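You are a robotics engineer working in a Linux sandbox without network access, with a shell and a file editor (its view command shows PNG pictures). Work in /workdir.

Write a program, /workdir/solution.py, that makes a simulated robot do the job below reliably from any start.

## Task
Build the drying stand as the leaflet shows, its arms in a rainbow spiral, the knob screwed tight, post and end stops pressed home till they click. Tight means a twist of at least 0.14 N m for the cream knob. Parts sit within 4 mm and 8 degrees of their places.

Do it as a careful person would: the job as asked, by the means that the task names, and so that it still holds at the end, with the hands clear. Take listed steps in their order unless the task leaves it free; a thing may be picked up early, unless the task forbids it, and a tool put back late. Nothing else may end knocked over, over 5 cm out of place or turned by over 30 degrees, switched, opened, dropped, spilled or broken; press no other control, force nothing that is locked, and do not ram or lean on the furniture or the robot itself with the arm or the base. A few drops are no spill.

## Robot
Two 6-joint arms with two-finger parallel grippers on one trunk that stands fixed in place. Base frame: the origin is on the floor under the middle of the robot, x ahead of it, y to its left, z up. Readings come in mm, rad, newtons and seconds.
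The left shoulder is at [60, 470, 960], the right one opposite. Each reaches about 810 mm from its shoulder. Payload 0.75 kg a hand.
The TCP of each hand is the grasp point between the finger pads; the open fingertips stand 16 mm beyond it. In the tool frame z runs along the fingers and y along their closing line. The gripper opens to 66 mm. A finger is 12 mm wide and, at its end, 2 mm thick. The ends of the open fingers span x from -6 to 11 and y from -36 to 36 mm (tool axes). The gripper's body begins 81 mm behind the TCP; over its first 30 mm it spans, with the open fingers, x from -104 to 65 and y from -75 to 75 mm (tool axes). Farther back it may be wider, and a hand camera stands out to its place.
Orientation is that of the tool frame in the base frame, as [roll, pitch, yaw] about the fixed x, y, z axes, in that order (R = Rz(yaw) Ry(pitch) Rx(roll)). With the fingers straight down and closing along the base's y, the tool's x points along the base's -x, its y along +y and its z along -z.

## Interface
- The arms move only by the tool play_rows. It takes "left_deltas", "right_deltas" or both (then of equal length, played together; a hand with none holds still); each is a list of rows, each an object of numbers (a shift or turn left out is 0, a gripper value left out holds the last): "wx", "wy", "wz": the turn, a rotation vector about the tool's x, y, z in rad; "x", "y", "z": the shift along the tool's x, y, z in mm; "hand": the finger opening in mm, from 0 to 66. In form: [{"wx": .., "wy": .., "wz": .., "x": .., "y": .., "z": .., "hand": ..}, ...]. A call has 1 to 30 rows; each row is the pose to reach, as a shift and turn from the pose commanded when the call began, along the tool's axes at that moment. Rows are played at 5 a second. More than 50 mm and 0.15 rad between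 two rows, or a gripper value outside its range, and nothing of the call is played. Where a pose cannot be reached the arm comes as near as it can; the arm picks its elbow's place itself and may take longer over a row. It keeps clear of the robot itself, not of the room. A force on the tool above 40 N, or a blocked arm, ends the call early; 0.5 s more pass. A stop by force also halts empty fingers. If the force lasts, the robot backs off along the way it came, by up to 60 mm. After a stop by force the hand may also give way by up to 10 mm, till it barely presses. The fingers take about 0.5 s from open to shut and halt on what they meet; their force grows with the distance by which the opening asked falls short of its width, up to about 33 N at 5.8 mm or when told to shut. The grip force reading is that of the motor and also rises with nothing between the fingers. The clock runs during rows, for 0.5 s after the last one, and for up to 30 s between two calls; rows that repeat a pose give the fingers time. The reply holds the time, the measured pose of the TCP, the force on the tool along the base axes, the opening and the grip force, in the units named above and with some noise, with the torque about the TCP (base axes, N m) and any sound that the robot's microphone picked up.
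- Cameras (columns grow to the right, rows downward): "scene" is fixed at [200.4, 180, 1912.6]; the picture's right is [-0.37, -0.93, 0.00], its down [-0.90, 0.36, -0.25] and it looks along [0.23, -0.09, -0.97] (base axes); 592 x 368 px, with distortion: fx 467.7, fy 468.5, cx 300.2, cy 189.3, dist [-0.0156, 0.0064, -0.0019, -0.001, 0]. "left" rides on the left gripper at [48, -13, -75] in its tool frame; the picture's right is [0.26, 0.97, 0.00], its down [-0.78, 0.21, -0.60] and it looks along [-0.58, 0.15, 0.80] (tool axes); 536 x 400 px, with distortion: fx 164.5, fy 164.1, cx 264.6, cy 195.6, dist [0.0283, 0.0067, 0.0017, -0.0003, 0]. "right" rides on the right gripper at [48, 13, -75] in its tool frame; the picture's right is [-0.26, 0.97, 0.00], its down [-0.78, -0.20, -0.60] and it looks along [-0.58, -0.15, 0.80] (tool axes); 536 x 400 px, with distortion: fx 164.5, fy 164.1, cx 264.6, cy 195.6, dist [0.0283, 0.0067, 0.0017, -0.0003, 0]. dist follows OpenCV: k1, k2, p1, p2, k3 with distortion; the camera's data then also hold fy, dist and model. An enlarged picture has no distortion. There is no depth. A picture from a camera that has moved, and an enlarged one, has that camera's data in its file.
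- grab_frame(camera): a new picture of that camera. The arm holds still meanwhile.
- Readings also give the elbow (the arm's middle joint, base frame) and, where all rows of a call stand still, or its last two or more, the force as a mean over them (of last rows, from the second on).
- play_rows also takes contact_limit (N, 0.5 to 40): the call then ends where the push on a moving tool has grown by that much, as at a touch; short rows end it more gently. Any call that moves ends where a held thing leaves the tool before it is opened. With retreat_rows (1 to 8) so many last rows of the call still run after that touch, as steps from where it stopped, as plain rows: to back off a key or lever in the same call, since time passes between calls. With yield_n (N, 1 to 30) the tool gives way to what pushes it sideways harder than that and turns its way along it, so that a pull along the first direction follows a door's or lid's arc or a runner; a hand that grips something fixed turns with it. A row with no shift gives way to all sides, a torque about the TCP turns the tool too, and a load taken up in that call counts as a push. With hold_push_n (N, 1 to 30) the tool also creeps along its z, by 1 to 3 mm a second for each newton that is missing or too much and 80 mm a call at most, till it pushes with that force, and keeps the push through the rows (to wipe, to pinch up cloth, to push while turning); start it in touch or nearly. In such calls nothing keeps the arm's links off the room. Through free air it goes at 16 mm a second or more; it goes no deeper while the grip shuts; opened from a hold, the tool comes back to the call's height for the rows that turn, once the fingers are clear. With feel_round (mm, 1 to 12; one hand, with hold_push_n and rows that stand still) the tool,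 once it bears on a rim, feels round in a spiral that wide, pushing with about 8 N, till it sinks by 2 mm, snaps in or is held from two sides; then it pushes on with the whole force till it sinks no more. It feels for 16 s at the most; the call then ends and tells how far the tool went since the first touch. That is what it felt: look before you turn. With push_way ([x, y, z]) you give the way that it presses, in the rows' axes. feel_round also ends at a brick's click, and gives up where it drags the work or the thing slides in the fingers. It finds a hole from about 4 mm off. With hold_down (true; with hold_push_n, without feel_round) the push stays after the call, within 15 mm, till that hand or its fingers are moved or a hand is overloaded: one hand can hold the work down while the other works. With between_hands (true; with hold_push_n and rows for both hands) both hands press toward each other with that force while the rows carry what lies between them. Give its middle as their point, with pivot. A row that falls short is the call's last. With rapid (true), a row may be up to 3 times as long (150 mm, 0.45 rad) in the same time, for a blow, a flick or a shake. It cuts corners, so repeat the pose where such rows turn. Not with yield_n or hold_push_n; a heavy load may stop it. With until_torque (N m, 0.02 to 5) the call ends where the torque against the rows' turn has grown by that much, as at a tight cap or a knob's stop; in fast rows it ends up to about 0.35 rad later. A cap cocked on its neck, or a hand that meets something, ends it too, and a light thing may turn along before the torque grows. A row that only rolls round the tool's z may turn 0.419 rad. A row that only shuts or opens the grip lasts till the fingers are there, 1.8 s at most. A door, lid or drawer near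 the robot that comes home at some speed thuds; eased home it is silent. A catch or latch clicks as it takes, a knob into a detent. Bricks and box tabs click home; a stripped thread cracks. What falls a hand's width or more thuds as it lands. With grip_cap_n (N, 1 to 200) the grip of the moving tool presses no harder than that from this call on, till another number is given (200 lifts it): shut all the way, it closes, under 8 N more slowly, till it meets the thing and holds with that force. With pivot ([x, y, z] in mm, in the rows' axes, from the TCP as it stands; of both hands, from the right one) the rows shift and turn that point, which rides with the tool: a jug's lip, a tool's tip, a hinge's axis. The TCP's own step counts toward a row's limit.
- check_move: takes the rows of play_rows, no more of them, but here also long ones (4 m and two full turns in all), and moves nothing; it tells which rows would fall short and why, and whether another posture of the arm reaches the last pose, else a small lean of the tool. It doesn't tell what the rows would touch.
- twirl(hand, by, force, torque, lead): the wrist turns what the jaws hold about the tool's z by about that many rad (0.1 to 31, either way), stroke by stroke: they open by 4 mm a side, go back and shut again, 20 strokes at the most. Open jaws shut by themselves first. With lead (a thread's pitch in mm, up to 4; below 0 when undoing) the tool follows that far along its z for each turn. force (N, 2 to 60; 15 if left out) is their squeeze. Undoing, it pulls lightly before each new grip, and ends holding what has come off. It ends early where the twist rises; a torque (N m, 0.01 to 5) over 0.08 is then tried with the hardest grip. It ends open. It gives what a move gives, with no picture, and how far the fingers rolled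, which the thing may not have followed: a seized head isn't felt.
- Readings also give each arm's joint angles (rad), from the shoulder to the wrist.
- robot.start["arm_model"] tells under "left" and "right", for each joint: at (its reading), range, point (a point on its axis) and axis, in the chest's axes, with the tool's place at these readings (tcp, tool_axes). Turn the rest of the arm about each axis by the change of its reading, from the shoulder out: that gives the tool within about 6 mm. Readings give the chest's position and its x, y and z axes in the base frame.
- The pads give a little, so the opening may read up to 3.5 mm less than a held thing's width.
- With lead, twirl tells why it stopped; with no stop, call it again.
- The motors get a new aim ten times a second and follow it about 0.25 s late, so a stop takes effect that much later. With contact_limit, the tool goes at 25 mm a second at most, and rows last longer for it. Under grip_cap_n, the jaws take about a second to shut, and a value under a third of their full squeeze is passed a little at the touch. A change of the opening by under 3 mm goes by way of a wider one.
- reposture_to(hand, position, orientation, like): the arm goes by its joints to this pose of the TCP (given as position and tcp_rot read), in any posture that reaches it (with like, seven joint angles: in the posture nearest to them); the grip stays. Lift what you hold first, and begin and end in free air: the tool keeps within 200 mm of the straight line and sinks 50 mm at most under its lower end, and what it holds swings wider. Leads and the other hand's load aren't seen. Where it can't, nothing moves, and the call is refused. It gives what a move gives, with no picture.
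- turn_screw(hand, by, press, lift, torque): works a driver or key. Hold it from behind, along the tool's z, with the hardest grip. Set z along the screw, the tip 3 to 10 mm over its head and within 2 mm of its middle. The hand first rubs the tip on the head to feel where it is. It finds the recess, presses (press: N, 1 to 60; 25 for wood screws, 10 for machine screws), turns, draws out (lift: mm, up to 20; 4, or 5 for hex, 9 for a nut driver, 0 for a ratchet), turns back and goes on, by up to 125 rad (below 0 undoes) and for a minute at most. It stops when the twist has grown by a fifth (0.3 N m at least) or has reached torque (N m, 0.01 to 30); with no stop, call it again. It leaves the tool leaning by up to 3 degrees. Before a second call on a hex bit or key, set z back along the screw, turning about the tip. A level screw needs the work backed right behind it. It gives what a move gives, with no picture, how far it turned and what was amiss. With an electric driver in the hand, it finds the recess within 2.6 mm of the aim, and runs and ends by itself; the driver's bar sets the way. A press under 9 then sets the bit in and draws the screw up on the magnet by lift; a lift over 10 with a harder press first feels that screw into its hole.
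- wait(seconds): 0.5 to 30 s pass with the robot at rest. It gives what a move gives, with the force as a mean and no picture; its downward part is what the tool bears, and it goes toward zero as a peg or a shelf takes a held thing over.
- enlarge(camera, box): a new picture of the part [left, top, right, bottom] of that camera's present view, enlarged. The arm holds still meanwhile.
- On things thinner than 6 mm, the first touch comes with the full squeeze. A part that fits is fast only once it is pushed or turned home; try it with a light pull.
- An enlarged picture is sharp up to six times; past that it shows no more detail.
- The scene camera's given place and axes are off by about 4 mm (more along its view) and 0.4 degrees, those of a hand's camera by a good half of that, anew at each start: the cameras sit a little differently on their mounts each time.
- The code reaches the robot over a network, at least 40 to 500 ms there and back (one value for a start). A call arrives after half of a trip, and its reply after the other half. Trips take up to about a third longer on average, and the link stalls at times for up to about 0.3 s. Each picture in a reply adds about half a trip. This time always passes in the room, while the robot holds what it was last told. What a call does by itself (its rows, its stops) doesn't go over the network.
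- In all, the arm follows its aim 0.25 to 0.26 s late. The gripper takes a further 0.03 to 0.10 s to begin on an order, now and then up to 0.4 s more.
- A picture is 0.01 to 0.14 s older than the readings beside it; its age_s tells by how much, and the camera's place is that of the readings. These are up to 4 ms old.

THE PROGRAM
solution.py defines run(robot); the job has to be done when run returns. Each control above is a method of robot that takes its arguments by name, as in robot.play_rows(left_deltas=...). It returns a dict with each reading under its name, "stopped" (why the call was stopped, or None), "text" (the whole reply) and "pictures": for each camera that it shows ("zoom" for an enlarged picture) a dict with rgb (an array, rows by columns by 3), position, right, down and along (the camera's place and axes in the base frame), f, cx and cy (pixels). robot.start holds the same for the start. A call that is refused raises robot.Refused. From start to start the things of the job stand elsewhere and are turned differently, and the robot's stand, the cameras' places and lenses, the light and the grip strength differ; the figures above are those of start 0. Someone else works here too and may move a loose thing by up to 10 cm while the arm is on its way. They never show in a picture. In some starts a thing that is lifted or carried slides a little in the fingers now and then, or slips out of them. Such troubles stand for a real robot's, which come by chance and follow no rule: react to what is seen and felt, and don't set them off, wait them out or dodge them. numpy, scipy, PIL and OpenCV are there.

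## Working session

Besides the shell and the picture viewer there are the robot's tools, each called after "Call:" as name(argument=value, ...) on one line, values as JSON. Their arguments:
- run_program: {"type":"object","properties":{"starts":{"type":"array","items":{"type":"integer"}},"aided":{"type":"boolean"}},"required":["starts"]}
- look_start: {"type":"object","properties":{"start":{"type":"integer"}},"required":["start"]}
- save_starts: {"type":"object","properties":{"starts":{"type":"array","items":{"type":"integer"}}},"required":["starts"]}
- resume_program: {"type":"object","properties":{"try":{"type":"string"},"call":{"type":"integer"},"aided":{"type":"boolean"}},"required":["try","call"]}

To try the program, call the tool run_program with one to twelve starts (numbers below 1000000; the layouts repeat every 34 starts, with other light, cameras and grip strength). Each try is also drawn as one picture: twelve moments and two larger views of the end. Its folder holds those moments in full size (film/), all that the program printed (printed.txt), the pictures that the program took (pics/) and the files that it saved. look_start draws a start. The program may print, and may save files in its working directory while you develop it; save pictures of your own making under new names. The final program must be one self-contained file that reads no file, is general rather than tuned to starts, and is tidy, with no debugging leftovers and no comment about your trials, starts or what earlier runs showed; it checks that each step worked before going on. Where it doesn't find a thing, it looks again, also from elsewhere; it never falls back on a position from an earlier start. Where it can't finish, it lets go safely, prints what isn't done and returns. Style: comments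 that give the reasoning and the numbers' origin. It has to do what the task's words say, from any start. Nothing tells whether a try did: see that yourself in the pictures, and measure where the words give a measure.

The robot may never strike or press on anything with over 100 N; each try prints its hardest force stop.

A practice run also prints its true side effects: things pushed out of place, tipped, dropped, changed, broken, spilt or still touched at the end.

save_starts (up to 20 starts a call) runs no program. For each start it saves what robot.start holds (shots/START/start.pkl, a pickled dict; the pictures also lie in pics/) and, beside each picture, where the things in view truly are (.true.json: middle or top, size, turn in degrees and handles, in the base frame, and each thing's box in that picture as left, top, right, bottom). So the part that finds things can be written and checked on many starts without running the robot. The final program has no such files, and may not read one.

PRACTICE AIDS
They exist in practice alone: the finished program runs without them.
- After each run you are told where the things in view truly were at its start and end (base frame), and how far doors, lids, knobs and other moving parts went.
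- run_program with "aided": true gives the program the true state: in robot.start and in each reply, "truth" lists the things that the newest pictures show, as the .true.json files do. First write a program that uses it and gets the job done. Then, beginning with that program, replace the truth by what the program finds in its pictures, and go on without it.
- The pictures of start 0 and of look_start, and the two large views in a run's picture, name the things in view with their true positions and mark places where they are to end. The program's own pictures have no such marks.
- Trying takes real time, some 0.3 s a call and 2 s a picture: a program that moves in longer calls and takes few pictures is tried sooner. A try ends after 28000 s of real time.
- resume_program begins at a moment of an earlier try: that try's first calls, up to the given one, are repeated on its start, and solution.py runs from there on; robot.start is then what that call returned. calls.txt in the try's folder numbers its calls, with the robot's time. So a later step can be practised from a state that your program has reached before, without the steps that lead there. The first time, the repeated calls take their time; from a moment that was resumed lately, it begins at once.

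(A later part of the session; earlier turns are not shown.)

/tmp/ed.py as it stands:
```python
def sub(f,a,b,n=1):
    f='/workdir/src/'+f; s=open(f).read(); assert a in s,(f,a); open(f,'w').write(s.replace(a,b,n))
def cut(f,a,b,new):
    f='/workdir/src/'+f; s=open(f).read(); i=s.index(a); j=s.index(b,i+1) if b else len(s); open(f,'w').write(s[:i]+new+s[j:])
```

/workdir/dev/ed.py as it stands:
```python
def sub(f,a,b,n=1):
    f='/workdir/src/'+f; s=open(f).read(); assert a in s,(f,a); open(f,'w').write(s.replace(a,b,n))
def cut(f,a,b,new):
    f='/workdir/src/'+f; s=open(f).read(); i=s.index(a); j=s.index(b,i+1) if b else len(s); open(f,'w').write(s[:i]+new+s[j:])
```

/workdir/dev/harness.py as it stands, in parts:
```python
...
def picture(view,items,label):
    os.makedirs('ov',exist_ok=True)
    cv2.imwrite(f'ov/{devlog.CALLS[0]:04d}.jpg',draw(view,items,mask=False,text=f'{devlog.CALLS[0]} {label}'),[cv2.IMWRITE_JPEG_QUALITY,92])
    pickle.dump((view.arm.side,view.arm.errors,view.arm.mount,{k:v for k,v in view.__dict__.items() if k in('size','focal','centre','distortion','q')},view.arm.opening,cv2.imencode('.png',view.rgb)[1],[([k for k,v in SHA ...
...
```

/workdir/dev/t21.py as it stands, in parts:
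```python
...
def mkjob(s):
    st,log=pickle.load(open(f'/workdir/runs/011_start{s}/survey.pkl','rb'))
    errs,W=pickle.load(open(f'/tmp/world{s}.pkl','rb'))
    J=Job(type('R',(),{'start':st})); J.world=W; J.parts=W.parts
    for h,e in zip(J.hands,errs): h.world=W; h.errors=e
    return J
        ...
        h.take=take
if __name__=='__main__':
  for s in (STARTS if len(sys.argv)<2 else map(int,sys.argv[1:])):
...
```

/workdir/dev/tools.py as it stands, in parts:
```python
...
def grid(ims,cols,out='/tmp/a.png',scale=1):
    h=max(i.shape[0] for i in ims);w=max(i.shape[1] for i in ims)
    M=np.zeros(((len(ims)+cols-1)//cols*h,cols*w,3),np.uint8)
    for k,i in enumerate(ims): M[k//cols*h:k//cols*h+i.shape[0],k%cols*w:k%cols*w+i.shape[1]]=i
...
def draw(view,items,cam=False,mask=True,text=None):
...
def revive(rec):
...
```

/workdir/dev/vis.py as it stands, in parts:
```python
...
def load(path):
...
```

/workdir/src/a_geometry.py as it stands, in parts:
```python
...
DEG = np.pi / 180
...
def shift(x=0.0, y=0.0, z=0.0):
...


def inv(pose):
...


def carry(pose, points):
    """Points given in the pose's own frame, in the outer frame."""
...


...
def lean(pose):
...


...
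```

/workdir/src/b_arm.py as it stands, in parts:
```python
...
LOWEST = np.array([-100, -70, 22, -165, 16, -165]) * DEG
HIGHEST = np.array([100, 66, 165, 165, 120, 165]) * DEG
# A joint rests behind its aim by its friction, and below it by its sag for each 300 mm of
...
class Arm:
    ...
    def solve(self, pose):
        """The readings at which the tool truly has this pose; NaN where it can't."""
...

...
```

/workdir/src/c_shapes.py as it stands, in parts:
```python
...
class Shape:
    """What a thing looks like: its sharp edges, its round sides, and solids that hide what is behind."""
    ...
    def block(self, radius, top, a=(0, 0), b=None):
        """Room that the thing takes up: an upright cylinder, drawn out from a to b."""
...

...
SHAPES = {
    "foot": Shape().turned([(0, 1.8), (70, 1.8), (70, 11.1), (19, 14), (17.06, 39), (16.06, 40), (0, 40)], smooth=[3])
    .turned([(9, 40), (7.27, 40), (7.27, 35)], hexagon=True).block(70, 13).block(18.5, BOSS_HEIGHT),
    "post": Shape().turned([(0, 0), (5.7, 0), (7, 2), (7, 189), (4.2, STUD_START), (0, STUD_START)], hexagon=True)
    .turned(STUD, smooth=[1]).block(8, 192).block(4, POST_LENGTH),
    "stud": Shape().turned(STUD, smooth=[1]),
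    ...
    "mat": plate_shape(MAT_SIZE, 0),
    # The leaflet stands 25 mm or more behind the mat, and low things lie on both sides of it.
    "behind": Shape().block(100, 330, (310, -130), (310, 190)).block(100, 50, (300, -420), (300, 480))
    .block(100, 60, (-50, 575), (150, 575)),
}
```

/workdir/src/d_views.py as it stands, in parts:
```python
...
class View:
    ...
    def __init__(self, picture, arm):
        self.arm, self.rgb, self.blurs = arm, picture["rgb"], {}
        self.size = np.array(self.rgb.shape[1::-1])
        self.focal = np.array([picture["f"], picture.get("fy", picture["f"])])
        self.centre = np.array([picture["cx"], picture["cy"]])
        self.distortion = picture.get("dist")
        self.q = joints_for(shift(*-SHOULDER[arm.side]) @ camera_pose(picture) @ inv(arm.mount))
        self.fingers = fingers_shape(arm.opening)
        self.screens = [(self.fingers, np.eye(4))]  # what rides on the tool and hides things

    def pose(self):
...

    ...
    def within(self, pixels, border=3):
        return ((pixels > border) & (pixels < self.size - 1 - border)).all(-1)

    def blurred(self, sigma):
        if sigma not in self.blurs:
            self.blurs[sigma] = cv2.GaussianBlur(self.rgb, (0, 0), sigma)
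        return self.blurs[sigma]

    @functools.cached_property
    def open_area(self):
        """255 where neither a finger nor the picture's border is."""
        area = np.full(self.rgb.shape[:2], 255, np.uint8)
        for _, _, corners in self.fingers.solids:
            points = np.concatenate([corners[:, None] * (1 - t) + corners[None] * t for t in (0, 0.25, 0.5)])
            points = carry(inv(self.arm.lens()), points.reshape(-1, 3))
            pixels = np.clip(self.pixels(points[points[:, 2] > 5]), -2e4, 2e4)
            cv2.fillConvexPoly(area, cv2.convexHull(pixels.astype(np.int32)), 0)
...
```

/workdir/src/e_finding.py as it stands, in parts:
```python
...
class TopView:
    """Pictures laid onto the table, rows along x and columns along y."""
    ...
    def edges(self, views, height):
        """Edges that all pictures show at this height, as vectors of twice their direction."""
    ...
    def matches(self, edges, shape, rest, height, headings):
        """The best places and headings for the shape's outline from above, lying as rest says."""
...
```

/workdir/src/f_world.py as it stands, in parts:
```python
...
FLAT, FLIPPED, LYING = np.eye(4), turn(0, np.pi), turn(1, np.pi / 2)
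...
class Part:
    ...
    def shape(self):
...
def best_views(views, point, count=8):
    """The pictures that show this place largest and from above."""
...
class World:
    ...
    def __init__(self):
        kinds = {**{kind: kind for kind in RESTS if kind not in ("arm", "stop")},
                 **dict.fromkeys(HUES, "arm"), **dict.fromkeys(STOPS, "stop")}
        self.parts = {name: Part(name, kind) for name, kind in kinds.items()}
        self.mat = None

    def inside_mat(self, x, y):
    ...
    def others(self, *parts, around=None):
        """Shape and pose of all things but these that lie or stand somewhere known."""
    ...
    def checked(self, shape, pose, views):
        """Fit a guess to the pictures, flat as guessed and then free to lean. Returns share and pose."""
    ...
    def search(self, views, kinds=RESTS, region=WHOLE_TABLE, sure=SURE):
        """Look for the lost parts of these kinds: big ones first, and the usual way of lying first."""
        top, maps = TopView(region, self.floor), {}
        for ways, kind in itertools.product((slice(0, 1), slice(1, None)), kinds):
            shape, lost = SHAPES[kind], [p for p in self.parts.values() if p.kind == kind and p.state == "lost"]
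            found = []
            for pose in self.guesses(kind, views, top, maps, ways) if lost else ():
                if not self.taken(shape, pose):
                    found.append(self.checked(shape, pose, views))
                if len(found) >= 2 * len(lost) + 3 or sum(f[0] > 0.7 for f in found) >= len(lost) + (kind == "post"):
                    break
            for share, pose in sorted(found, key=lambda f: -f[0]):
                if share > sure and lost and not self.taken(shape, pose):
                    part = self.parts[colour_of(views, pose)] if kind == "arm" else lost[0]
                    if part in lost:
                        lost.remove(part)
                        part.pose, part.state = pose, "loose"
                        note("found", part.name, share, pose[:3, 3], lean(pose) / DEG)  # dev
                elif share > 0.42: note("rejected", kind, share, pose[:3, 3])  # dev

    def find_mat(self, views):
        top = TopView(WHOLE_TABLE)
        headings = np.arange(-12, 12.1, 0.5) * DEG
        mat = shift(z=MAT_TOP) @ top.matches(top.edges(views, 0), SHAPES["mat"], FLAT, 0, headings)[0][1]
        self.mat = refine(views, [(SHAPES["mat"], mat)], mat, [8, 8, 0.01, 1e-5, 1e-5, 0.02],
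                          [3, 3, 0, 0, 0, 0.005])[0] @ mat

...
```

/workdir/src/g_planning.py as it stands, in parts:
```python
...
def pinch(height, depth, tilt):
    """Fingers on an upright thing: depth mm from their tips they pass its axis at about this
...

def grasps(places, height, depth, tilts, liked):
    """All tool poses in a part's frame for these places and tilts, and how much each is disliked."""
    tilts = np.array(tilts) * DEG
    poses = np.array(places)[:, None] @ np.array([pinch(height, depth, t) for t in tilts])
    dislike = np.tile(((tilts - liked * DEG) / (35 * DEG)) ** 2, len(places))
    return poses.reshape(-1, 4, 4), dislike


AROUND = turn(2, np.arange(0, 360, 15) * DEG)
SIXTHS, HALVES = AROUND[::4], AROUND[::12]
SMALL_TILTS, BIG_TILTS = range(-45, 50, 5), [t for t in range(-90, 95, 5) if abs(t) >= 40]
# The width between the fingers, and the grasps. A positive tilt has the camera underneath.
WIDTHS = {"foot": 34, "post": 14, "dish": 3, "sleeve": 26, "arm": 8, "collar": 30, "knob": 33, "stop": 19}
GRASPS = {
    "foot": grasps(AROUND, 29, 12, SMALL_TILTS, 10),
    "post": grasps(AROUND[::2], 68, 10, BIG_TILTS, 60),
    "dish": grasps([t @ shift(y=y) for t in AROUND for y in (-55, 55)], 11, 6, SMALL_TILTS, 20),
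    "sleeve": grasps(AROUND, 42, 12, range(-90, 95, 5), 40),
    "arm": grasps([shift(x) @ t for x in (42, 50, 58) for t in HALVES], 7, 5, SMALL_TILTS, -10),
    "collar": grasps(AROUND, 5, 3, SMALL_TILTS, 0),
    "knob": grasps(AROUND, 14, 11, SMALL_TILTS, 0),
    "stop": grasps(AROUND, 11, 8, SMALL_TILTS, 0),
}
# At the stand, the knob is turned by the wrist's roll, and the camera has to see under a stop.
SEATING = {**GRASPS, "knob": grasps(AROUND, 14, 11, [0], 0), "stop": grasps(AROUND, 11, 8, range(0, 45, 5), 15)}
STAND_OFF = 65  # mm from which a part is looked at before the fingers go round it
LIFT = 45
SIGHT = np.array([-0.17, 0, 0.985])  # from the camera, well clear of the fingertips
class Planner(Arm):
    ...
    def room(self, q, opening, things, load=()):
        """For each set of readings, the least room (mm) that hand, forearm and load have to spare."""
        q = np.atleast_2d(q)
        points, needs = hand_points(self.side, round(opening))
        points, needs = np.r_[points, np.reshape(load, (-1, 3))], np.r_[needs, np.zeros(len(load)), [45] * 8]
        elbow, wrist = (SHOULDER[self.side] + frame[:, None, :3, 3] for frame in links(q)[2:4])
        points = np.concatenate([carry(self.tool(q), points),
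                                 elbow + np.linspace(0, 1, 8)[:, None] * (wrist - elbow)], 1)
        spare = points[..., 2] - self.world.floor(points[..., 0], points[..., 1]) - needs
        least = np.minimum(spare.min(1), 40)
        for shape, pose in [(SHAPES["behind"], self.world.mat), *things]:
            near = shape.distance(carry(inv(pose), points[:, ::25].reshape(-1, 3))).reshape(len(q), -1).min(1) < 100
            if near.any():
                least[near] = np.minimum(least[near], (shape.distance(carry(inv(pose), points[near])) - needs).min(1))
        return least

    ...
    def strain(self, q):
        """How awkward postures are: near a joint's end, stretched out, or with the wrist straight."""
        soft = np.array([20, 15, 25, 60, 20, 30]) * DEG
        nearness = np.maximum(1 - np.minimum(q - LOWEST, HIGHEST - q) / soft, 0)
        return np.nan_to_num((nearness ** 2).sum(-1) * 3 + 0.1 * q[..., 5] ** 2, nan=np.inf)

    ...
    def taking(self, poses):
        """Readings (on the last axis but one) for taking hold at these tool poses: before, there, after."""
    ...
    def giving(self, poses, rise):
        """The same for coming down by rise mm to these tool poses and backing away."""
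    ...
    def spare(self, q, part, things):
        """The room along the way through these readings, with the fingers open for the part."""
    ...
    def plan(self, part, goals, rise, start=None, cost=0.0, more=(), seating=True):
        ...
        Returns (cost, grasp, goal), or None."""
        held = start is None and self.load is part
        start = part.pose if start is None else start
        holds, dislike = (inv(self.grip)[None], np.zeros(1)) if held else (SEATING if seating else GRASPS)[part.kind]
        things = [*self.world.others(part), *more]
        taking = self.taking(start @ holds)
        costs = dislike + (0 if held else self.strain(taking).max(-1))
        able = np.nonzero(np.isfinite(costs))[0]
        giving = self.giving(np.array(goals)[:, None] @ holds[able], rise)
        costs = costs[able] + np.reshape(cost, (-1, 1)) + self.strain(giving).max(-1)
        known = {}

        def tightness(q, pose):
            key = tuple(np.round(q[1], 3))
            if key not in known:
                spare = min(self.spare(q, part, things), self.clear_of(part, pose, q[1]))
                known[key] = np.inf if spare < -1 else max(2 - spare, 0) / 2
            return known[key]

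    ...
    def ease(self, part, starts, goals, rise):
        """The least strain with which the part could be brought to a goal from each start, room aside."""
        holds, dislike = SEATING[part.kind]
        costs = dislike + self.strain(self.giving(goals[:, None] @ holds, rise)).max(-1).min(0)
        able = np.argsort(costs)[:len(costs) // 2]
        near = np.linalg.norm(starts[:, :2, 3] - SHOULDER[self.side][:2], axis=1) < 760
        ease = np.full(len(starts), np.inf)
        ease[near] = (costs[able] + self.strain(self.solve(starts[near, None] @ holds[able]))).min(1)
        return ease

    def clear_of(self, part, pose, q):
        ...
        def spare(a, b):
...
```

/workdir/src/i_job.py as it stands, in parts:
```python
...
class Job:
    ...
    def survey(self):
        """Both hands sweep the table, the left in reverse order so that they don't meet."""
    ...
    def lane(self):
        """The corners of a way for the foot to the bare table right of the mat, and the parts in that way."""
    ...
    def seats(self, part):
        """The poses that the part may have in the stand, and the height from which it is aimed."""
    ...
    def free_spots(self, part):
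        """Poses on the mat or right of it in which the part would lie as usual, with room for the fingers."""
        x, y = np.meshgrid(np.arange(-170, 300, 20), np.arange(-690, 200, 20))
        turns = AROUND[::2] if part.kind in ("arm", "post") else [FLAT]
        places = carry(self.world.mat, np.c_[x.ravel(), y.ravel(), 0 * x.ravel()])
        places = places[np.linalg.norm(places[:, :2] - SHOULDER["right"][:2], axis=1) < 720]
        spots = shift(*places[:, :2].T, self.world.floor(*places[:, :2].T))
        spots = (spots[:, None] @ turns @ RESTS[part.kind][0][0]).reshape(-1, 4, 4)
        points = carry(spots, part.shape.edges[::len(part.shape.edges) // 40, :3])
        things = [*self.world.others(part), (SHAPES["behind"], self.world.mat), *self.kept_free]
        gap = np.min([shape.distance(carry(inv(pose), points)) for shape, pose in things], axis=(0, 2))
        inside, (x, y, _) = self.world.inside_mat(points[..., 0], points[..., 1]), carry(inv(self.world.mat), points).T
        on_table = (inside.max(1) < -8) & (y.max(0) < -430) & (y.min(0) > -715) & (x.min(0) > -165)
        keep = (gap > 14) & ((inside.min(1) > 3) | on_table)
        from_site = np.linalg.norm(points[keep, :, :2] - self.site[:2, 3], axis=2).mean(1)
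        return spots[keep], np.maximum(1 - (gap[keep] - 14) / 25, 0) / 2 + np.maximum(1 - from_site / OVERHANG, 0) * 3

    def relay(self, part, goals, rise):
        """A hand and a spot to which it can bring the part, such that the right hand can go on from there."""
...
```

```bash
cd /workdir/dev; export PYTHONPATH=$PYTHONPATH:/workdir/src; cat > t25.py <<'E'
from tools import *
from j_stand import *
def load57(s,run='057'):
    job,_=pickle.load(open(glob.glob(f'/workdir/dev/ck/{run}_start{s}_*.pkl')[0],'rb'))
    views=[revive(r)[0] for r in pickle.load(open(glob.glob(f'/workdir/runs/{run}_start{s}/survey_*.pkl')[0],'rb'))]
    for v in views: v.arm=job.right if v.arm.side=='right' else job.left
    return job,views
if __name__=='__main__':
    job,views=load57(9)
    p=shift(623,-30,736)
    near=best_views(views,np.array([623,-30,766.]))
    print(job.world.checked(SHAPES['sleeve'],p,views)[0], job.world.mat[:3,3], carry(inv(job.world.mat),p[:3,3]))
    top=TopView(WHOLE_TABLE,job.world.floor)
    print([(round(float(s),2),q[:2,3]) for s,q in top.matches(top.edges(views,60),SHAPES['sleeve'],FLAT,60,[0])[:20]])
    grid([draw(v,[(SHAPES['sleeve'],p)]) for v in near[-6:]],3,scale=.9)
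E
python3 t25.py; python3 - <<'E'
import cv2,numpy as np
ims=[cv2.imread(f'/workdir/shots/{s}/pics/000_scene.png') for s in (3,8,9,19)]
print([None if i is None else i.shape for i in ims])
import glob; print(glob.glob('/workdir/shots/3/*'),glob.glob('/workdir/shots/3/pics/*'))
E
```

```text
0.7666482185002504 [456.44  87.27 736.  ] [[ 167.18 -116.39    0.01]]
[(0.8, array([301.5, 320. ])), (0.63, array([ 579. , -281.5])), (0.62, array([ 595.5, -328. ])), (0.61, array([384. , 276.5])), (0.58, array([ 547.5, -254.5])), (0.56, array([366. , 279.5])), (0.52, array([ 310.5, -191.5])), (0.5, array([438., 293.])), (0.41, array([621., -31.])), (0.38, array([ 645., -346.])), (0.36, array([697.5, 443. ])), (0.35, array([ 327., -187.])), (0.34, array([ 652.5, -301. ])), (0.32, array([427.5, 678.5])), (0.32, array([768. , -83.5])), (0.31, array([760.5, 176. ])), (0.3, array([ 403.5, -115. ])), (0.3, array([535.5, 119. ])), (0.3, array([ 634.5, -403. ])), (0.3, array([ 742.5, -464.5]))]
[(368, 592, 3), (368, 592, 3), (368, 592, 3), (368, 592, 3)]
['/workdir/shots/3/start.pkl', '/workdir/shots/3/pics'] ['/workdir/shots/3/pics/000_scene.png', '/workdir/shots/3/pics/000_left.json', '/workdir/shots/3/pics/000_left.png', '/workdir/shots/3/pics/000_scene.json', '/workdir/shots/3/pics/000_scene.true.json', '/workdir/shots/3/pics/000_right.true.json', '/workdir/shots/3/pics/000_right.png', '/workdir/shots/3/pics/000_left.true.json', '/workdir/shots/3/pics/000_right.json']
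```

View /tmp/a.png

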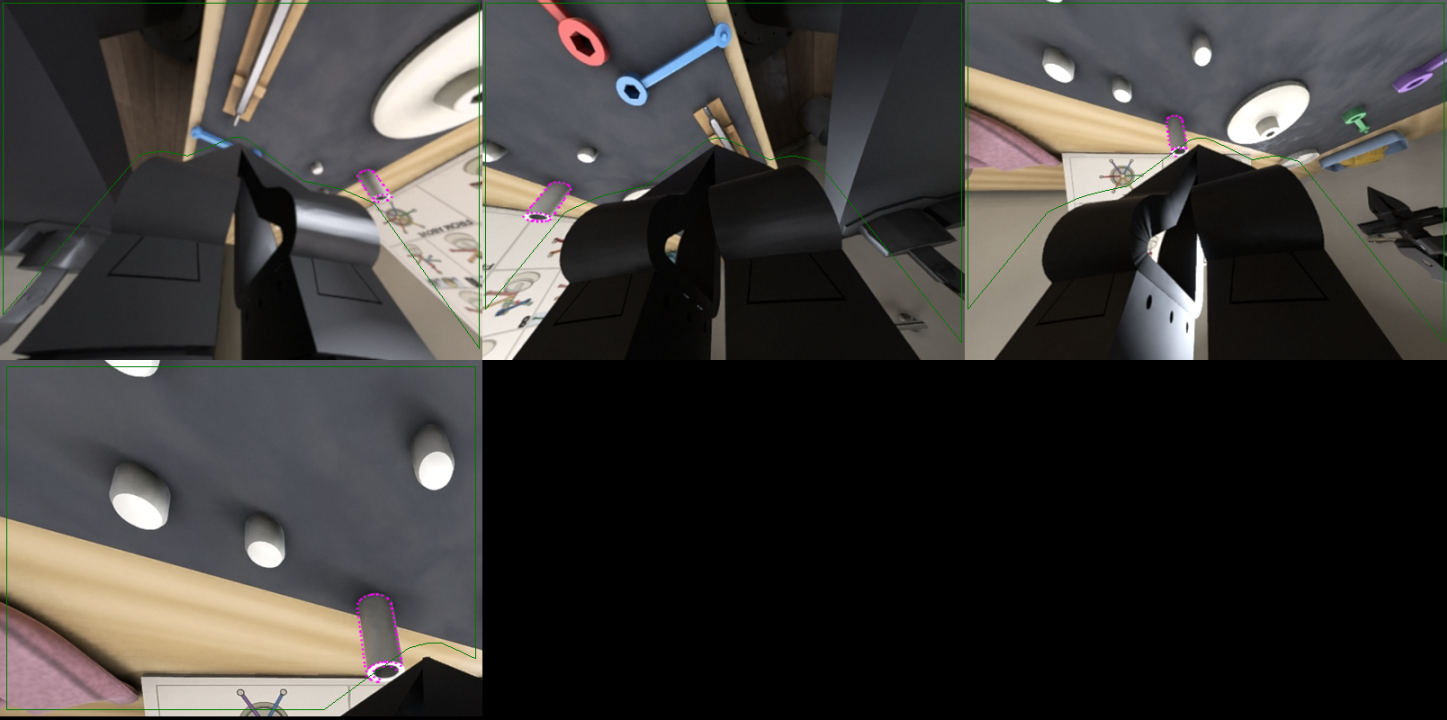

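```bash
cd /workdir/dev; export PYTHONPATH=$PYTHONPATH:/workdir/src; cat t21.py; python3 - <<'E'
from tools import *
ims=[cv2.resize(cv2.imread(f'/workdir/shots/{s}/pics/000_scene.png')[20:260,90:470],None,fx=2,fy=2,interpolation=cv2.INTER_CUBIC) for s in (3,8,9,19)]
grid(ims,2)
for s in range(20):
    t=json.load(open(f'/workdir/shots/{s}/pics/000_scene.true.json'))
    t=t if isinstance(t,list) else t.get('things',t)
    o=[(x['name'][:12],x.get('middle'),x.get('size')) for x in t if 'sleeve' in x['name']]
    print(s,o,[x['middle'][:2] for x in t if 'post' in x['name']])
E
```

```text
from tools import *
from i_job import *
def mkjob(s):
    st,log=pickle.load(open(f'/workdir/runs/011_start{s}/survey.pkl','rb'))
    errs,W=pickle.load(open(f'/tmp/world{s}.pkl','rb'))
    J=Job(type('R',(),{'start':st})); J.world=W; J.parts=W.parts
    for h,e in zip(J.hands,errs): h.world=W; h.errors=e
    return J
def tilt(g,pose):
    T=pose@g; return round(np.arcsin(-T[2,0])/DEG)
import i_job,h_hand
i_job.note=n=lambda *a:None; n.checkpoint=n
def fake(J,out):
    def shift_part(part,hand,plan,spots,costs):
        out.append(f'[{part.name[:3]} {hand.side[0]}{plan[0]:.1f}]'); part.pose=plan[2]
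    J.shift_part=shift_part; J.call=lambda h:None
    for h in J.hands:
        h.grab=h.let_go=h.look_at=h.read_socket=lambda *a:None
        def drag(goal,h=h): out.append(f'<{h.side[0]} {goal[0,3]:.0f},{goal[1,3]:.0f}>'); J.parts['foot'].pose=goal
        h.drag=drag
        def take(part,g): 
            plan=J.right.plan(part,*J.seats(part)); out.append(f'{part.name[:3]}:{plan[0]:.1f}t{tilt(g,plan[2])}')
        h.take=take
if __name__=='__main__':
  for s in (STARTS if len(sys.argv)<2 else map(int,sys.argv[1:])):
    J=mkjob(s); out=[]; t=time.time(); fake(J,out)
    try: J.place_foot()
    except Trouble as e: print(s,out,e); continue
    for name in list(PLACES)[1:]:
        p=J.parts[name]
        try:
            if p.state=='loose': J.fetch(p)
        except Trouble as e: out.append(name+':NONE')
        p.pose,p.state=J.seats(p)[0][0],'fitted'
    print(s,round(time.time()-t),' '.join(out),flush=True)Traceback (most recent call last):
  File "<stdin>", line 8, in <module>
KeyError: 'middle'
```

View /tmp/a.png

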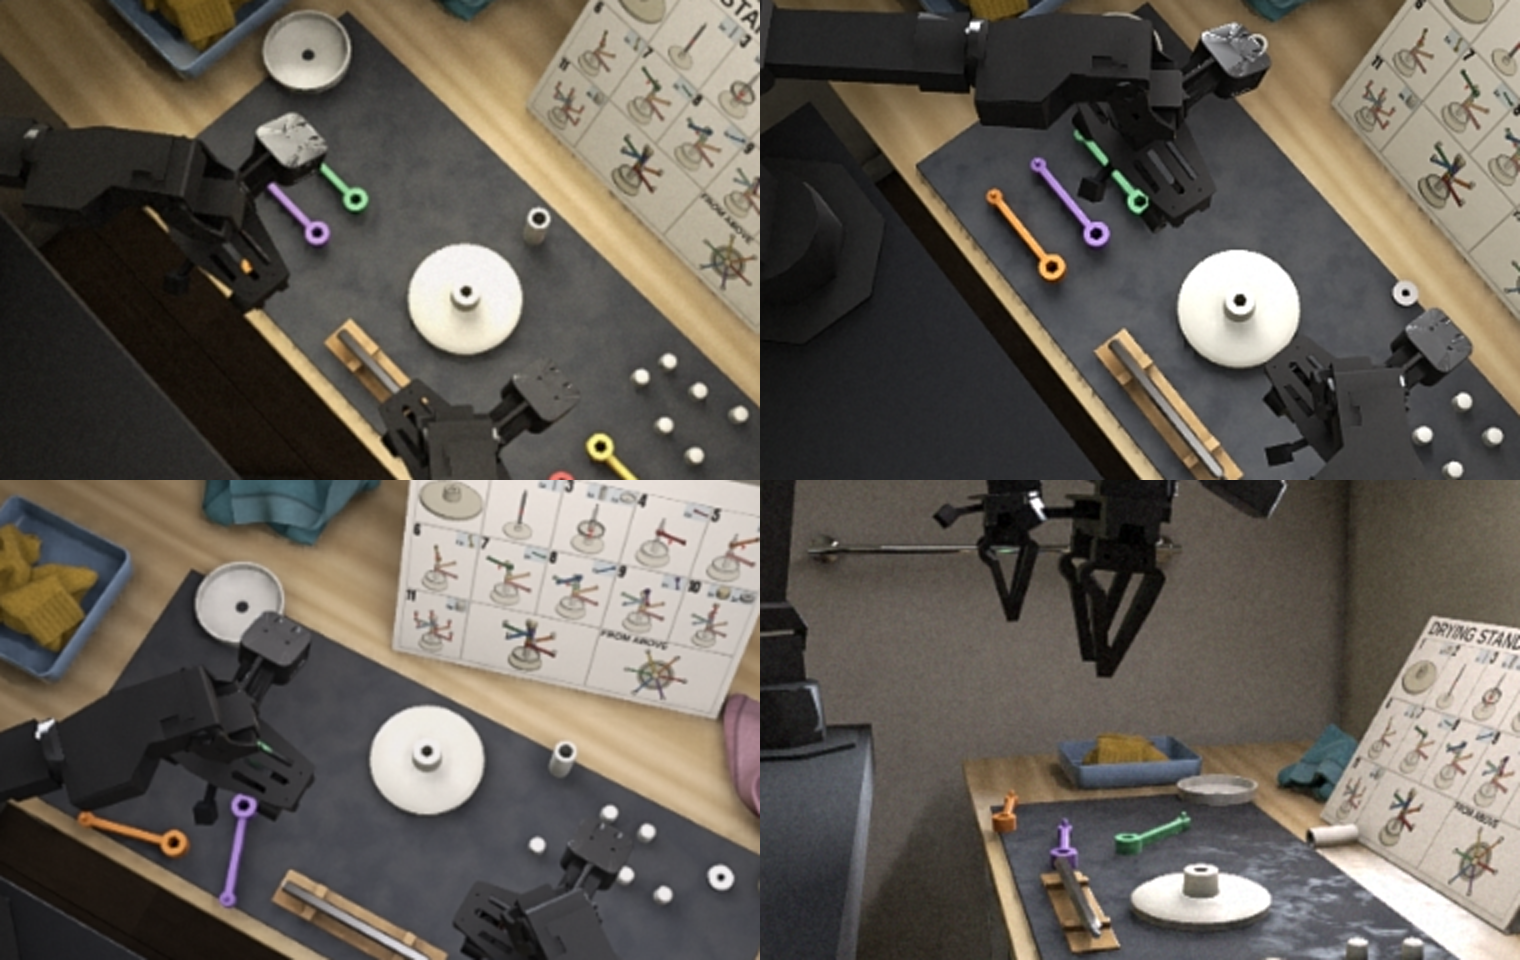

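```bash
cd /workdir/dev; export PYTHONPATH=$PYTHONPATH:/workdir/src; ls /tmp/world*; cat > /tmp/e.py <<'E'
from ed import *
sub('c_shapes.py','''    # The leaflet stands 25 mm or more behind the mat, and low things lie on both sides of it.
    "behind": Shape().block(100, 330, (310, -130), (310, 190)).block(100, 50, (300, -420), (300, 480))
    .block(100, 60, (-50, 575), (150, 575)),
}''','''    # Low things lie 20 mm or more behind the mat, and a tray stands left of it.
    "behind": Shape().block(100, 50, (300, -420), (300, 480)).block(100, 60, (-50, 575), (150, 575)),
}
for rise in range(50, 330, 55):  # the leaflet stands behind the mat too, and leans back by over 20 degrees
    SHAPES["behind"].block(100, rise + 55, *[(310 + 0.36 * rise, y) for y in (-130, 190)])''')
sub('f_world.py','if len(found) >= 2 * len(lost) + 3 or sum(f[0] > 0.7 for f in found) >= len(lost) + (kind == "post"):',
 '''good = sum(f[0] > sure for f in found) >= len(lost)
                if (len(found) >= 2 * len(lost) + (3 if good else 14)
                        or sum(f[0] > 0.7 for f in found) >= len(lost) + (kind == "post")):''')
E
PYTHONPATH=/tmp python3 /tmp/e.py; python3 t21.py 3 8; python3 - <<'E'
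from t21 import *
for s in (3,8,19):
    J=mkjob(s); p=J.parts['sleeve']; print(s,p.state,None if p.pose is None else (p.pose[:3,3],carry(inv(J.world.mat),p.pose[:3,3])))
    st,_=pickle.load(open(f'/workdir/runs/011_start{s}/survey.pkl','rb')); print([t for t in st['truth'] if 'sleeve' in t['name']])
E
```

```text
/tmp/world0.pkl
/tmp/world1.pkl
/tmp/world11.pkl
/tmp/world14.pkl
/tmp/world17.pkl
/tmp/world19.pkl
/tmp/world2.pkl
/tmp/world3.pkl
/tmp/world5.pkl
/tmp/world8.pkl
3 26 [col r0.1] [red r1.0] [yel r1.6] <r 509,-60> <r 464,-356> <r 454,-419> <r 442,-614> pos:1.1t60 [dis l0.9] dis:0.7t30 sleeve:NONE red:0.6t-15 [ora l2.0] ora:2.9t-10 yel:0.6t-20 [gre l2.2] gre:1.2t-20 blu:0.7t0 [pur l2.4] pur:1.0t-10 col:0.0t0 [kno r2.5] kno:0.0t0 red:0.4t20 ora:0.3t20 yel:0.1t10 gre:0.7t25 blu:0.1t5 pur:0.3t25
8 20 [red r0.5] [yel r0.6] <l 381,-75> <r 380,-315> <r 470,-485> pos:1.6t60 [dis l0.3] dis:0.6t30 sleeve:NONE red:0.8t-15 [ora l1.0] ora:0.9t10 yel:0.2t-20 [gre l0.6] gre:0.1t0 blu:0.2t-10 [pur l1.2] pur:0.7t0 [col l3.9] col:0.0t0 kno:0.0t0 red:0.4t20 ora:0.1t10 yel:0.1t15 gre:0.1t5 blu:0.5t15 pur:0.1t5
3 loose (array([646.64,  11.65, 736.  ]), array([[136.74,  33.24,   0.03]]))
[{'name': 'white sleeve', 'centre': [645.0, 20.0, 766.0], 'size': [26.0, 26.0, 60.0], 'yaw': -3.0, 'tilt': 0, 'foot_top_z': [736.0, 796.0]}]
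8 loose (array([637.91, 361.94, 730.  ]), array([[225.68, 277.42,  -5.98]]))
[{'name': 'white sleeve', 'centre': [634.0, 364.0, 760.0], 'size': [26.0, 26.0, 60.0], 'yaw': 90.0, 'tilt': 0, 'foot_top_z': [730.0, 790.0]}]
19 lost None
[{'name': 'white sleeve', 'centre': [721.0, 188.0, 742.0], 'size': [26.0, 26.0, 60.0], 'yaw': -86.0, 'tilt': 90, 'foot_top_z': [725.0, 759.0]}]
```

```bash
cd /workdir/dev; export PYTHONPATH=$PYTHONPATH:/workdir/src; cat > /tmp/e.py <<'E'
from ed import *
cut('c_shapes.py','    # Low things lie 20 mm',None,'''}


class Scenery(Shape):
    """Room round the mat that other things may take up, in the mat's frame. Low things lie 20 mm
    or more behind it, a tray stands left of it, and the leaflet leans back by over 20 degrees."""

    def __init__(self):
        super().__init__()
        self.block(100, 50, (300, -420), (300, 480)).block(100, 60, (-50, 575), (150, 575))
        for rise in range(50, 330, 55):
            self.block(100, rise + 55, *[(310 + 0.36 * rise, y) for y in (-130, 190)])
        self.gaps = []  # places in that room where parts were found: there the fingers may go

    def distance(self, points):
        return np.max([super().distance(points), *(90 - np.linalg.norm(points - gap, axis=-1) for gap in self.gaps)], axis=0)
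''')
sub('f_world.py','        self.mat = None\n','        self.mat, self.scenery = None, Scenery()\n')
sub('f_world.py','''                        part.pose, part.state = pose, "loose"
''','''                        self.found(part, pose)
''')
sub('f_world.py','''    def find_mat(self, views):''','''    def found(self, part, pose):
        if part.kind == "sleeve" and lean(pose) > 45 * DEG and pose[0, 2] > 0:
            pose = pose @ shift(z=60) @ FLIPPED  # either end will do as its top; the nearer is easier
        part.pose, part.state = pose, "loose"
        if self.mat is not None:
            place = carry(inv(self.mat), part.middle)[0]
            self.scenery.gaps += [place + 20 * UP] * int(self.scenery.distance(place) < 30)

    def find_mat(self, views):''')
sub('g_planning.py','(SHAPES["behind"], self.world.mat)','(self.world.scenery, self.world.mat)')
sub('i_job.py','(SHAPES["behind"], self.world.mat)','(Scenery(), self.world.mat)')
E
PYTHONPATH=/tmp python3 /tmp/e.py; sed -i 's/    J=Job(type(.R.,(),{.start.:st})); J.world=W; J.parts=W.parts/&; W.scenery=Scenery(); [W.found(p,p.pose) for p in W.parts.values() if p.state=="loose"]/' t21.py; python3 - <<'E'
from t21 import *
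for s in (3,8,19):
    J=mkjob(s); p=J.parts['sleeve']; J.lane()
    if s==19: J.world.found(p,shift(721-30,180,746)@LYING)
    for h in J.hands:
        holds,d=GRASPS['sleeve']; q=h.taking(p.pose@holds); ok=np.isfinite(q).all(-1); print(s,h.side,ok.sum(0),ok.all(1).sum())
        c=h.strain(q).max(-1); 
        for k in np.argsort(c)[:4]:
            if np.isfinite(c[k]): print('  ',k//37*15,k%37*5-90,c[k].round(1),h.spare(q[k],p,J.world.others(p)).round(),q[k,1]/DEG)
    r=J.relay(p,*J.seats(p)); print(r and (r[0].side,r[1][0]))
E
```

```text
3 right [47  0  6] 0
3 left [66  0 27] 0
None
8 right [0 0 0] 0
8 left [356 337 419] 332
   345 20 0.0 -12.0 [-10.45  47.58  73.72  -0.06  39.97  -3.03]
   345 15 0.0 -20.0 [-10.45  50.24  67.2   -0.03  48.84  -3.06]
   330 15 0.0 -17.0 [-9.   50.65 66.39 -5.61 49.98 16.53]
   330 20 0.0 -12.0 [-8.47 48.08 72.72 -8.88 41.64 19.69]
('left', np.float64(0.6839065942531937))
19 right [0 0 0] 0
19 left [120   5  99] 3
   15 35 5.9 -34.0 [-26.13  65.7   58.28  79.82  16.45  64.53]
   195 -35 6.2 -4.0 [ -26.13   65.7    58.29   79.79   16.44 -115.47]
   30 30 6.3 -47.0 [-24.65  65.76  64.03 138.58  17.86  -5.58]
None
```

```bash
cd /workdir/dev; export PYTHONPATH=$PYTHONPATH:/workdir/src; python3 - <<'E'
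from tools import *
st=pickle.load(open('/workdir/shots/3/start.pkl','rb'))
for side in ('left','right'):
    m=st['arm_model'][side]; print([np.round(np.array(j['range'])/DEG,1).tolist() for j in m['joints']] if 'joints' in m else m)
for s in range(20):
    T={}
    for f in glob.glob(f'/workdir/shots/{s}/pics/*.true.json'):
        t=json.load(open(f)); t=t if isinstance(t,list) else t['things']
        for x in t: T[x['name'],tuple(x['centre'])]=x
    o=sorted([(round(min(np.hypot(c[0]-60,c[1]-y) for y in(470,-470))),n.split()[-1] if 'arm' not in n else 'arm',int(c[0]),int(c[1])) for (n,c) in T],reverse=True)
    print(s,o[:3],[(n,x['tilt']) for (n,c),x in T.items() if x.get('tilt',0)>5 and 'post' not in n])
E
```

```text
{'at': [0.89692, 0.24644, 0.0, 1.29015, -0.00052, 1.62682, 0.89239], 'range': [[-3.05433, 3.05433], [-1.81514, 1.22173], [0.0, 0.0], [0.03491, 3.10669], [-3.05433, 3.05433], [-1.8326, 2.19911], [-3.05433, 3.05433]], 'point': [[60.0, 470.0, -48.0], [60.0, 470.0, 0.0], [60.0, 470.0, 0.0], [141.7, 367.7, 276.4], [266.4, 211.5, 283.2], [328.8, 133.4, 286.6], [327.4, 135.2, 181.9]], 'axis': [[0.0, 0.0, -1.0], [0.7814, 0.624, 0.0], [0.0, 0.0, 0.0], [0.7814, 0.624, 0.0], [-0.6236, 0.781, -0.0341], [0.7814, 0.624, 0.0006], [0.0132, -0.0175, 0.9998]], 'slides': [False, False, False, False, False, False, False], 'tcp': [326.2, 136.9, 86.9], 'tool_axes': [[-0.9999, 0.0036, 0.0125], [0.0039, 0.9998, 0.0175], [-0.0124, 0.0175, -0.9998]]}
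{'at': [0.89483, 0.22567, 0.0, 1.36764, -0.00035, 1.56853, 0.88837], 'range': [[-3.05433, 3.05433], [-1.81514, 1.22173], [0.0, 0.0], [0.03491, 3.10669], [-3.05433, 3.05433], [-1.8326, 2.19911], [-3.05433, 3.05433]], 'point': [[60.0, -470.0, -48.0], [60.0, -470.0, 0.0], [60.0, -470.0, 0.0], [138.3, -372.3, 279.1], [263.4, -216.3, 274.5], [325.9, -138.3, 272.3], [324.6, -140.0, 167.5]], 'axis': [[0.0, 0.0, 1.0], [-0.7802, 0.6256, 0.0], [0.0, 0.0, 0.0], [-0.7802, 0.6256, 0.0], [0.6254, 0.78, -0.0226], [-0.7802, 0.6256, -0.0003], [-0.0125, -0.0161, -0.9998]], 'slides': [False, False, False, False, False, False, False], 'tcp': [323.5, -141.6, 72.6], 'tool_axes': [[-0.9999, -0.0056, 0.0118], [-0.0058, 0.9999, -0.016], [-0.0117, -0.0161, -0.9998]]}
0 [(662, 'stop', 645, -160), (648, 'foot', 545, 40), (648, 'collar', 581, -85)] []
1 [(671, 'foot', 578, 44), (662, 'stop', 645, -160), (640, 'stop', 645, -210)] []
2 [(604, 'stop', 545, -110), (576, 'stop', 545, -160), (557, 'stop', 485, -110)] []
3 [(738, 'sleeve', 645, 20), (646, 'foot', 522, 18), (640, 'stop', 645, -210)] []
4 [(604, 'stop', 545, -110), (582, 'collar', 468, -55), (576, 'stop', 545, -160)] []
5 [(618, 'stop', 595, -160), (595, 'stop', 595, -210), (585, 'foot', 475, 58)] []
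6 [(608, 'foot', 526, 80), (604, 'stop', 545, -110), (576, 'stop', 545, -160)] []
7 [(668, 'collar', 538, -4), (604, 'stop', 545, -110), (576, 'stop', 545, -160)] []
8 [(685, 'collar', 582, 26), (604, 'stop', 545, -110), (584, 'sleeve', 634, 364)] []
9 [(715, 'sleeve', 623, -30), (645, 'stop', 595, -110), (620, 'stop', 517, -51)] []
10 [(604, 'stop', 545, -110), (578, 'foot', 476, 69), (576, 'stop', 545, -160)] [('steel collar', 15)]
11 [(716, 'sleeve', 602, -2), (640, 'foot', 498, 4), (595, 'stop', 595, -210)] [('steel collar', 20)]
12 [(667, 'foot', 537, 4), (645, 'stop', 595, -110), (618, 'stop', 595, -160)] [('steel collar', 17)]
13 [(622, 'stop', 645, -260), (606, 'stop', 645, -310), (602, 'dish', 645, 328)] []
14 [(677, 'sleeve', 605, 68), (632, 'foot', 571, -98), (575, 'stop', 595, -260)] [('blue stand arm', 19)]
15 [(595, 'stop', 595, -210), (594, 'foot', 519, -93), (593, 'dish', 625, 291)] [('steel collar', 21)]
16 [(651, 'foot', 570, 66), (595, 'stop', 595, -210), (575, 'stop', 595, -260)] []
17 [(642, 'foot', 540, -44), (595, 'stop', 595, -210), (584, 'dish', 630, 341)] []
18 [(718, 'stop', 663, -80), (662, 'stop', 645, -160), (642, 'stop', 564, -72)] [('steel collar', 24)]
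19 [(719, 'sleeve', 721, 188), (662, 'stop', 645, -160), (640, 'stop', 645, -210)] [('white sleeve', 90)]
```

```bash
cd /workdir/dev; export PYTHONPATH=$PYTHONPATH:/workdir/src; cat > /tmp/e.py <<'E'
from ed import *
sub('b_arm.py','HIGHEST = np.array([100, 66,','HIGHEST = np.array([100, 69,')
sub('g_planning.py','soft = np.array([20, 15, 25','soft = np.array([20, 18, 25')
cut('g_planning.py','def grasps(','AROUND = ','''def grasps(places, holds, tilts, liked):
    """All tool poses in a part's frame for these places, holds (height, depth) and tilts, and how much
    each is disliked. A second hold is a shallow one, for a part that is hard to get at."""
    tilts = np.array(tilts) * DEG
    poses = np.array(places)[:, None] @ np.array([pinch(*hold, tilt) for hold in holds for tilt in tilts])
    dislike = np.add.outer(2.0 * np.arange(len(holds)), ((tilts - liked * DEG) / (35 * DEG)) ** 2)
    return poses.reshape(-1, 4, 4), np.tile(dislike.ravel(), len(places))


''')
cut('g_planning.py','GRASPS = {','STAND_OFF = ','''GRASPS = {
    "foot": grasps(AROUND, [(29, 12)], SMALL_TILTS, 10),
    "post": grasps(AROUND[::2], [(68, 10), (68, 3)], BIG_TILTS, 60),
    "dish": grasps([t @ shift(y=y) for t in AROUND for y in (-55, 55)], [(11, 6)], SMALL_TILTS, 20),
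    "sleeve": grasps(AROUND, [(42, 12), (51, 5)], range(-90, 95, 5), 40),
    "arm": grasps([shift(x) @ t for x in (42, 50, 58) for t in HALVES], [(7, 5)], SMALL_TILTS, -10),
    "collar": grasps(AROUND, [(5, 3)], SMALL_TILTS, 0),
    "knob": grasps(AROUND, [(14, 11), (15, 4)], SMALL_TILTS, 0),
    "stop": grasps(AROUND, [(11, 8), (12, 4)], SMALL_TILTS, 0),
}
# At the stand, the knob is turned by the wrist's roll, and the camera has to see under a stop.
SEATING = {**GRASPS, "sleeve": grasps(AROUND, [(42, 12)], range(-90, 95, 5), 40),
           "knob": grasps(AROUND, [(14, 11)], [0], 0), "stop": grasps(AROUND, [(11, 8)], range(0, 45, 5), 15)}
''')
sub('g_planning.py','SMALL_TILTS, BIG_TILTS = range(-45, 50, 5)','SMALL_TILTS, BIG_TILTS = range(-50, 55, 5)')
sub('g_planning.py','''        ease = np.full(len(starts), np.inf)
        ease[near] = (costs[able] + self.strain(self.solve(starts[near, None] @ holds[able]))).min(1)
''','''        ease = np.full(len(starts), np.inf)
        for some in np.array_split(np.nonzero(near)[0], 20):
            ease[some] = (costs[able] + self.strain(self.solve(starts[some, None] @ holds[able]))).min(1)
''')
sub('g_planning.py','''        giving = self.giving(np.array(goals)[:, None] @ holds[able], rise)
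        costs = costs[able] + np.reshape(cost, (-1, 1)) + self.strain(giving).max(-1)
''','''        giving = np.concatenate([self.giving(some[:, None] @ holds[able], rise)
                                 for some in np.array_split(np.array(goals), len(goals) // 16 + 1)])
        costs = costs[able] + np.reshape(cost, (-1, 1)) + np.array([self.strain(q).max(-1) for q in giving])
''')
sub('i_job.py','gap = np.min([shape.distance(carry(inv(pose), points)) for shape, pose in things], axis=(0, 2))','gap = np.min([shape.distance(carry(inv(pose), points)).min(1) for shape, pose in things], axis=0)')
sub('d_views.py','self.arm, self.rgb, self.blurs = arm, picture["rgb"], {}','self.arm, self.rgb = arm, picture["rgb"]')
cut('d_views.py','    def blurred','    @functools.cached_property','''    @functools.lru_cache(24)
    def blurred(self, sigma):
        return cv2.GaussianBlur(self.rgb, (0, 0), sigma)

''')
E
PYTHONPATH=/tmp python3 /tmp/e.py; /usr/bin/time -f '%M KB %U s' python3 t21.py 3 8 0 2>&1 || python3 t21.py 3 8 0
```

```text
bash: line 271: /usr/bin/time: No such file or directory
3 30 [col r0.1] [red r1.0] [yel r1.5] <r 509,-60> <r 464,-356> <r 454,-419> <r 442,-614> pos:1.1t60 [dis l0.8] dis:0.7t30 [sle l6.6] sle:1.7t55 red:0.5t-15 [ora l2.1] [ora r0.9] ora:0.3t-5 yel:0.6t-20 [gre l2.2] gre:1.0t-30 blu:0.7t0 [pur l2.2] pur:0.8t-10 col:0.0t0 [kno r2.3] kno:0.0t0 red:0.3t20 ora:0.3t20 yel:0.1t10 gre:0.6t25 blu:0.1t5 pur:0.3t20
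8 22 [red r0.5] [yel r0.6] <l 381,-75> <r 380,-315> <r 470,-485> pos:1.6t60 [dis l0.3] dis:0.6t30 [sle l0.8] sle:2.1t55 red:0.8t-15 [ora l0.9] ora:0.9t10 yel:0.2t-20 [gre l0.6] gre:0.1t0 blu:0.2t-10 [pur l1.2] pur:0.7t0 [col l3.0] col:0.0t0 kno:0.0t0 red:0.4t20 ora:0.1t10 yel:0.1t15 gre:0.1t5 blu:0.5t10 pur:0.1t5
0 18 [red r0.9] [yel r1.3] <l 487,-7> <r 477,-127> <r 476,-367> <r 466,-512> [kno r0.5] pos:1.2t55 [dis l0.8] dis:0.6t30 [sle l0.8] sle:1.9t55 red:0.1t-15 [ora l2.0] ora:0.9t-25 yel:0.3t-10 [gre l2.2] gre:1.7t-20 blu:0.4t-15 [pur l2.1] pur:0.7t-10 col:1.2t25 kno:0.0t0 red:0.1t10 ora:0.2t20 yel:0.1t10 gre:1.0t30 blu:0.1t15 pur:0.5t25
```

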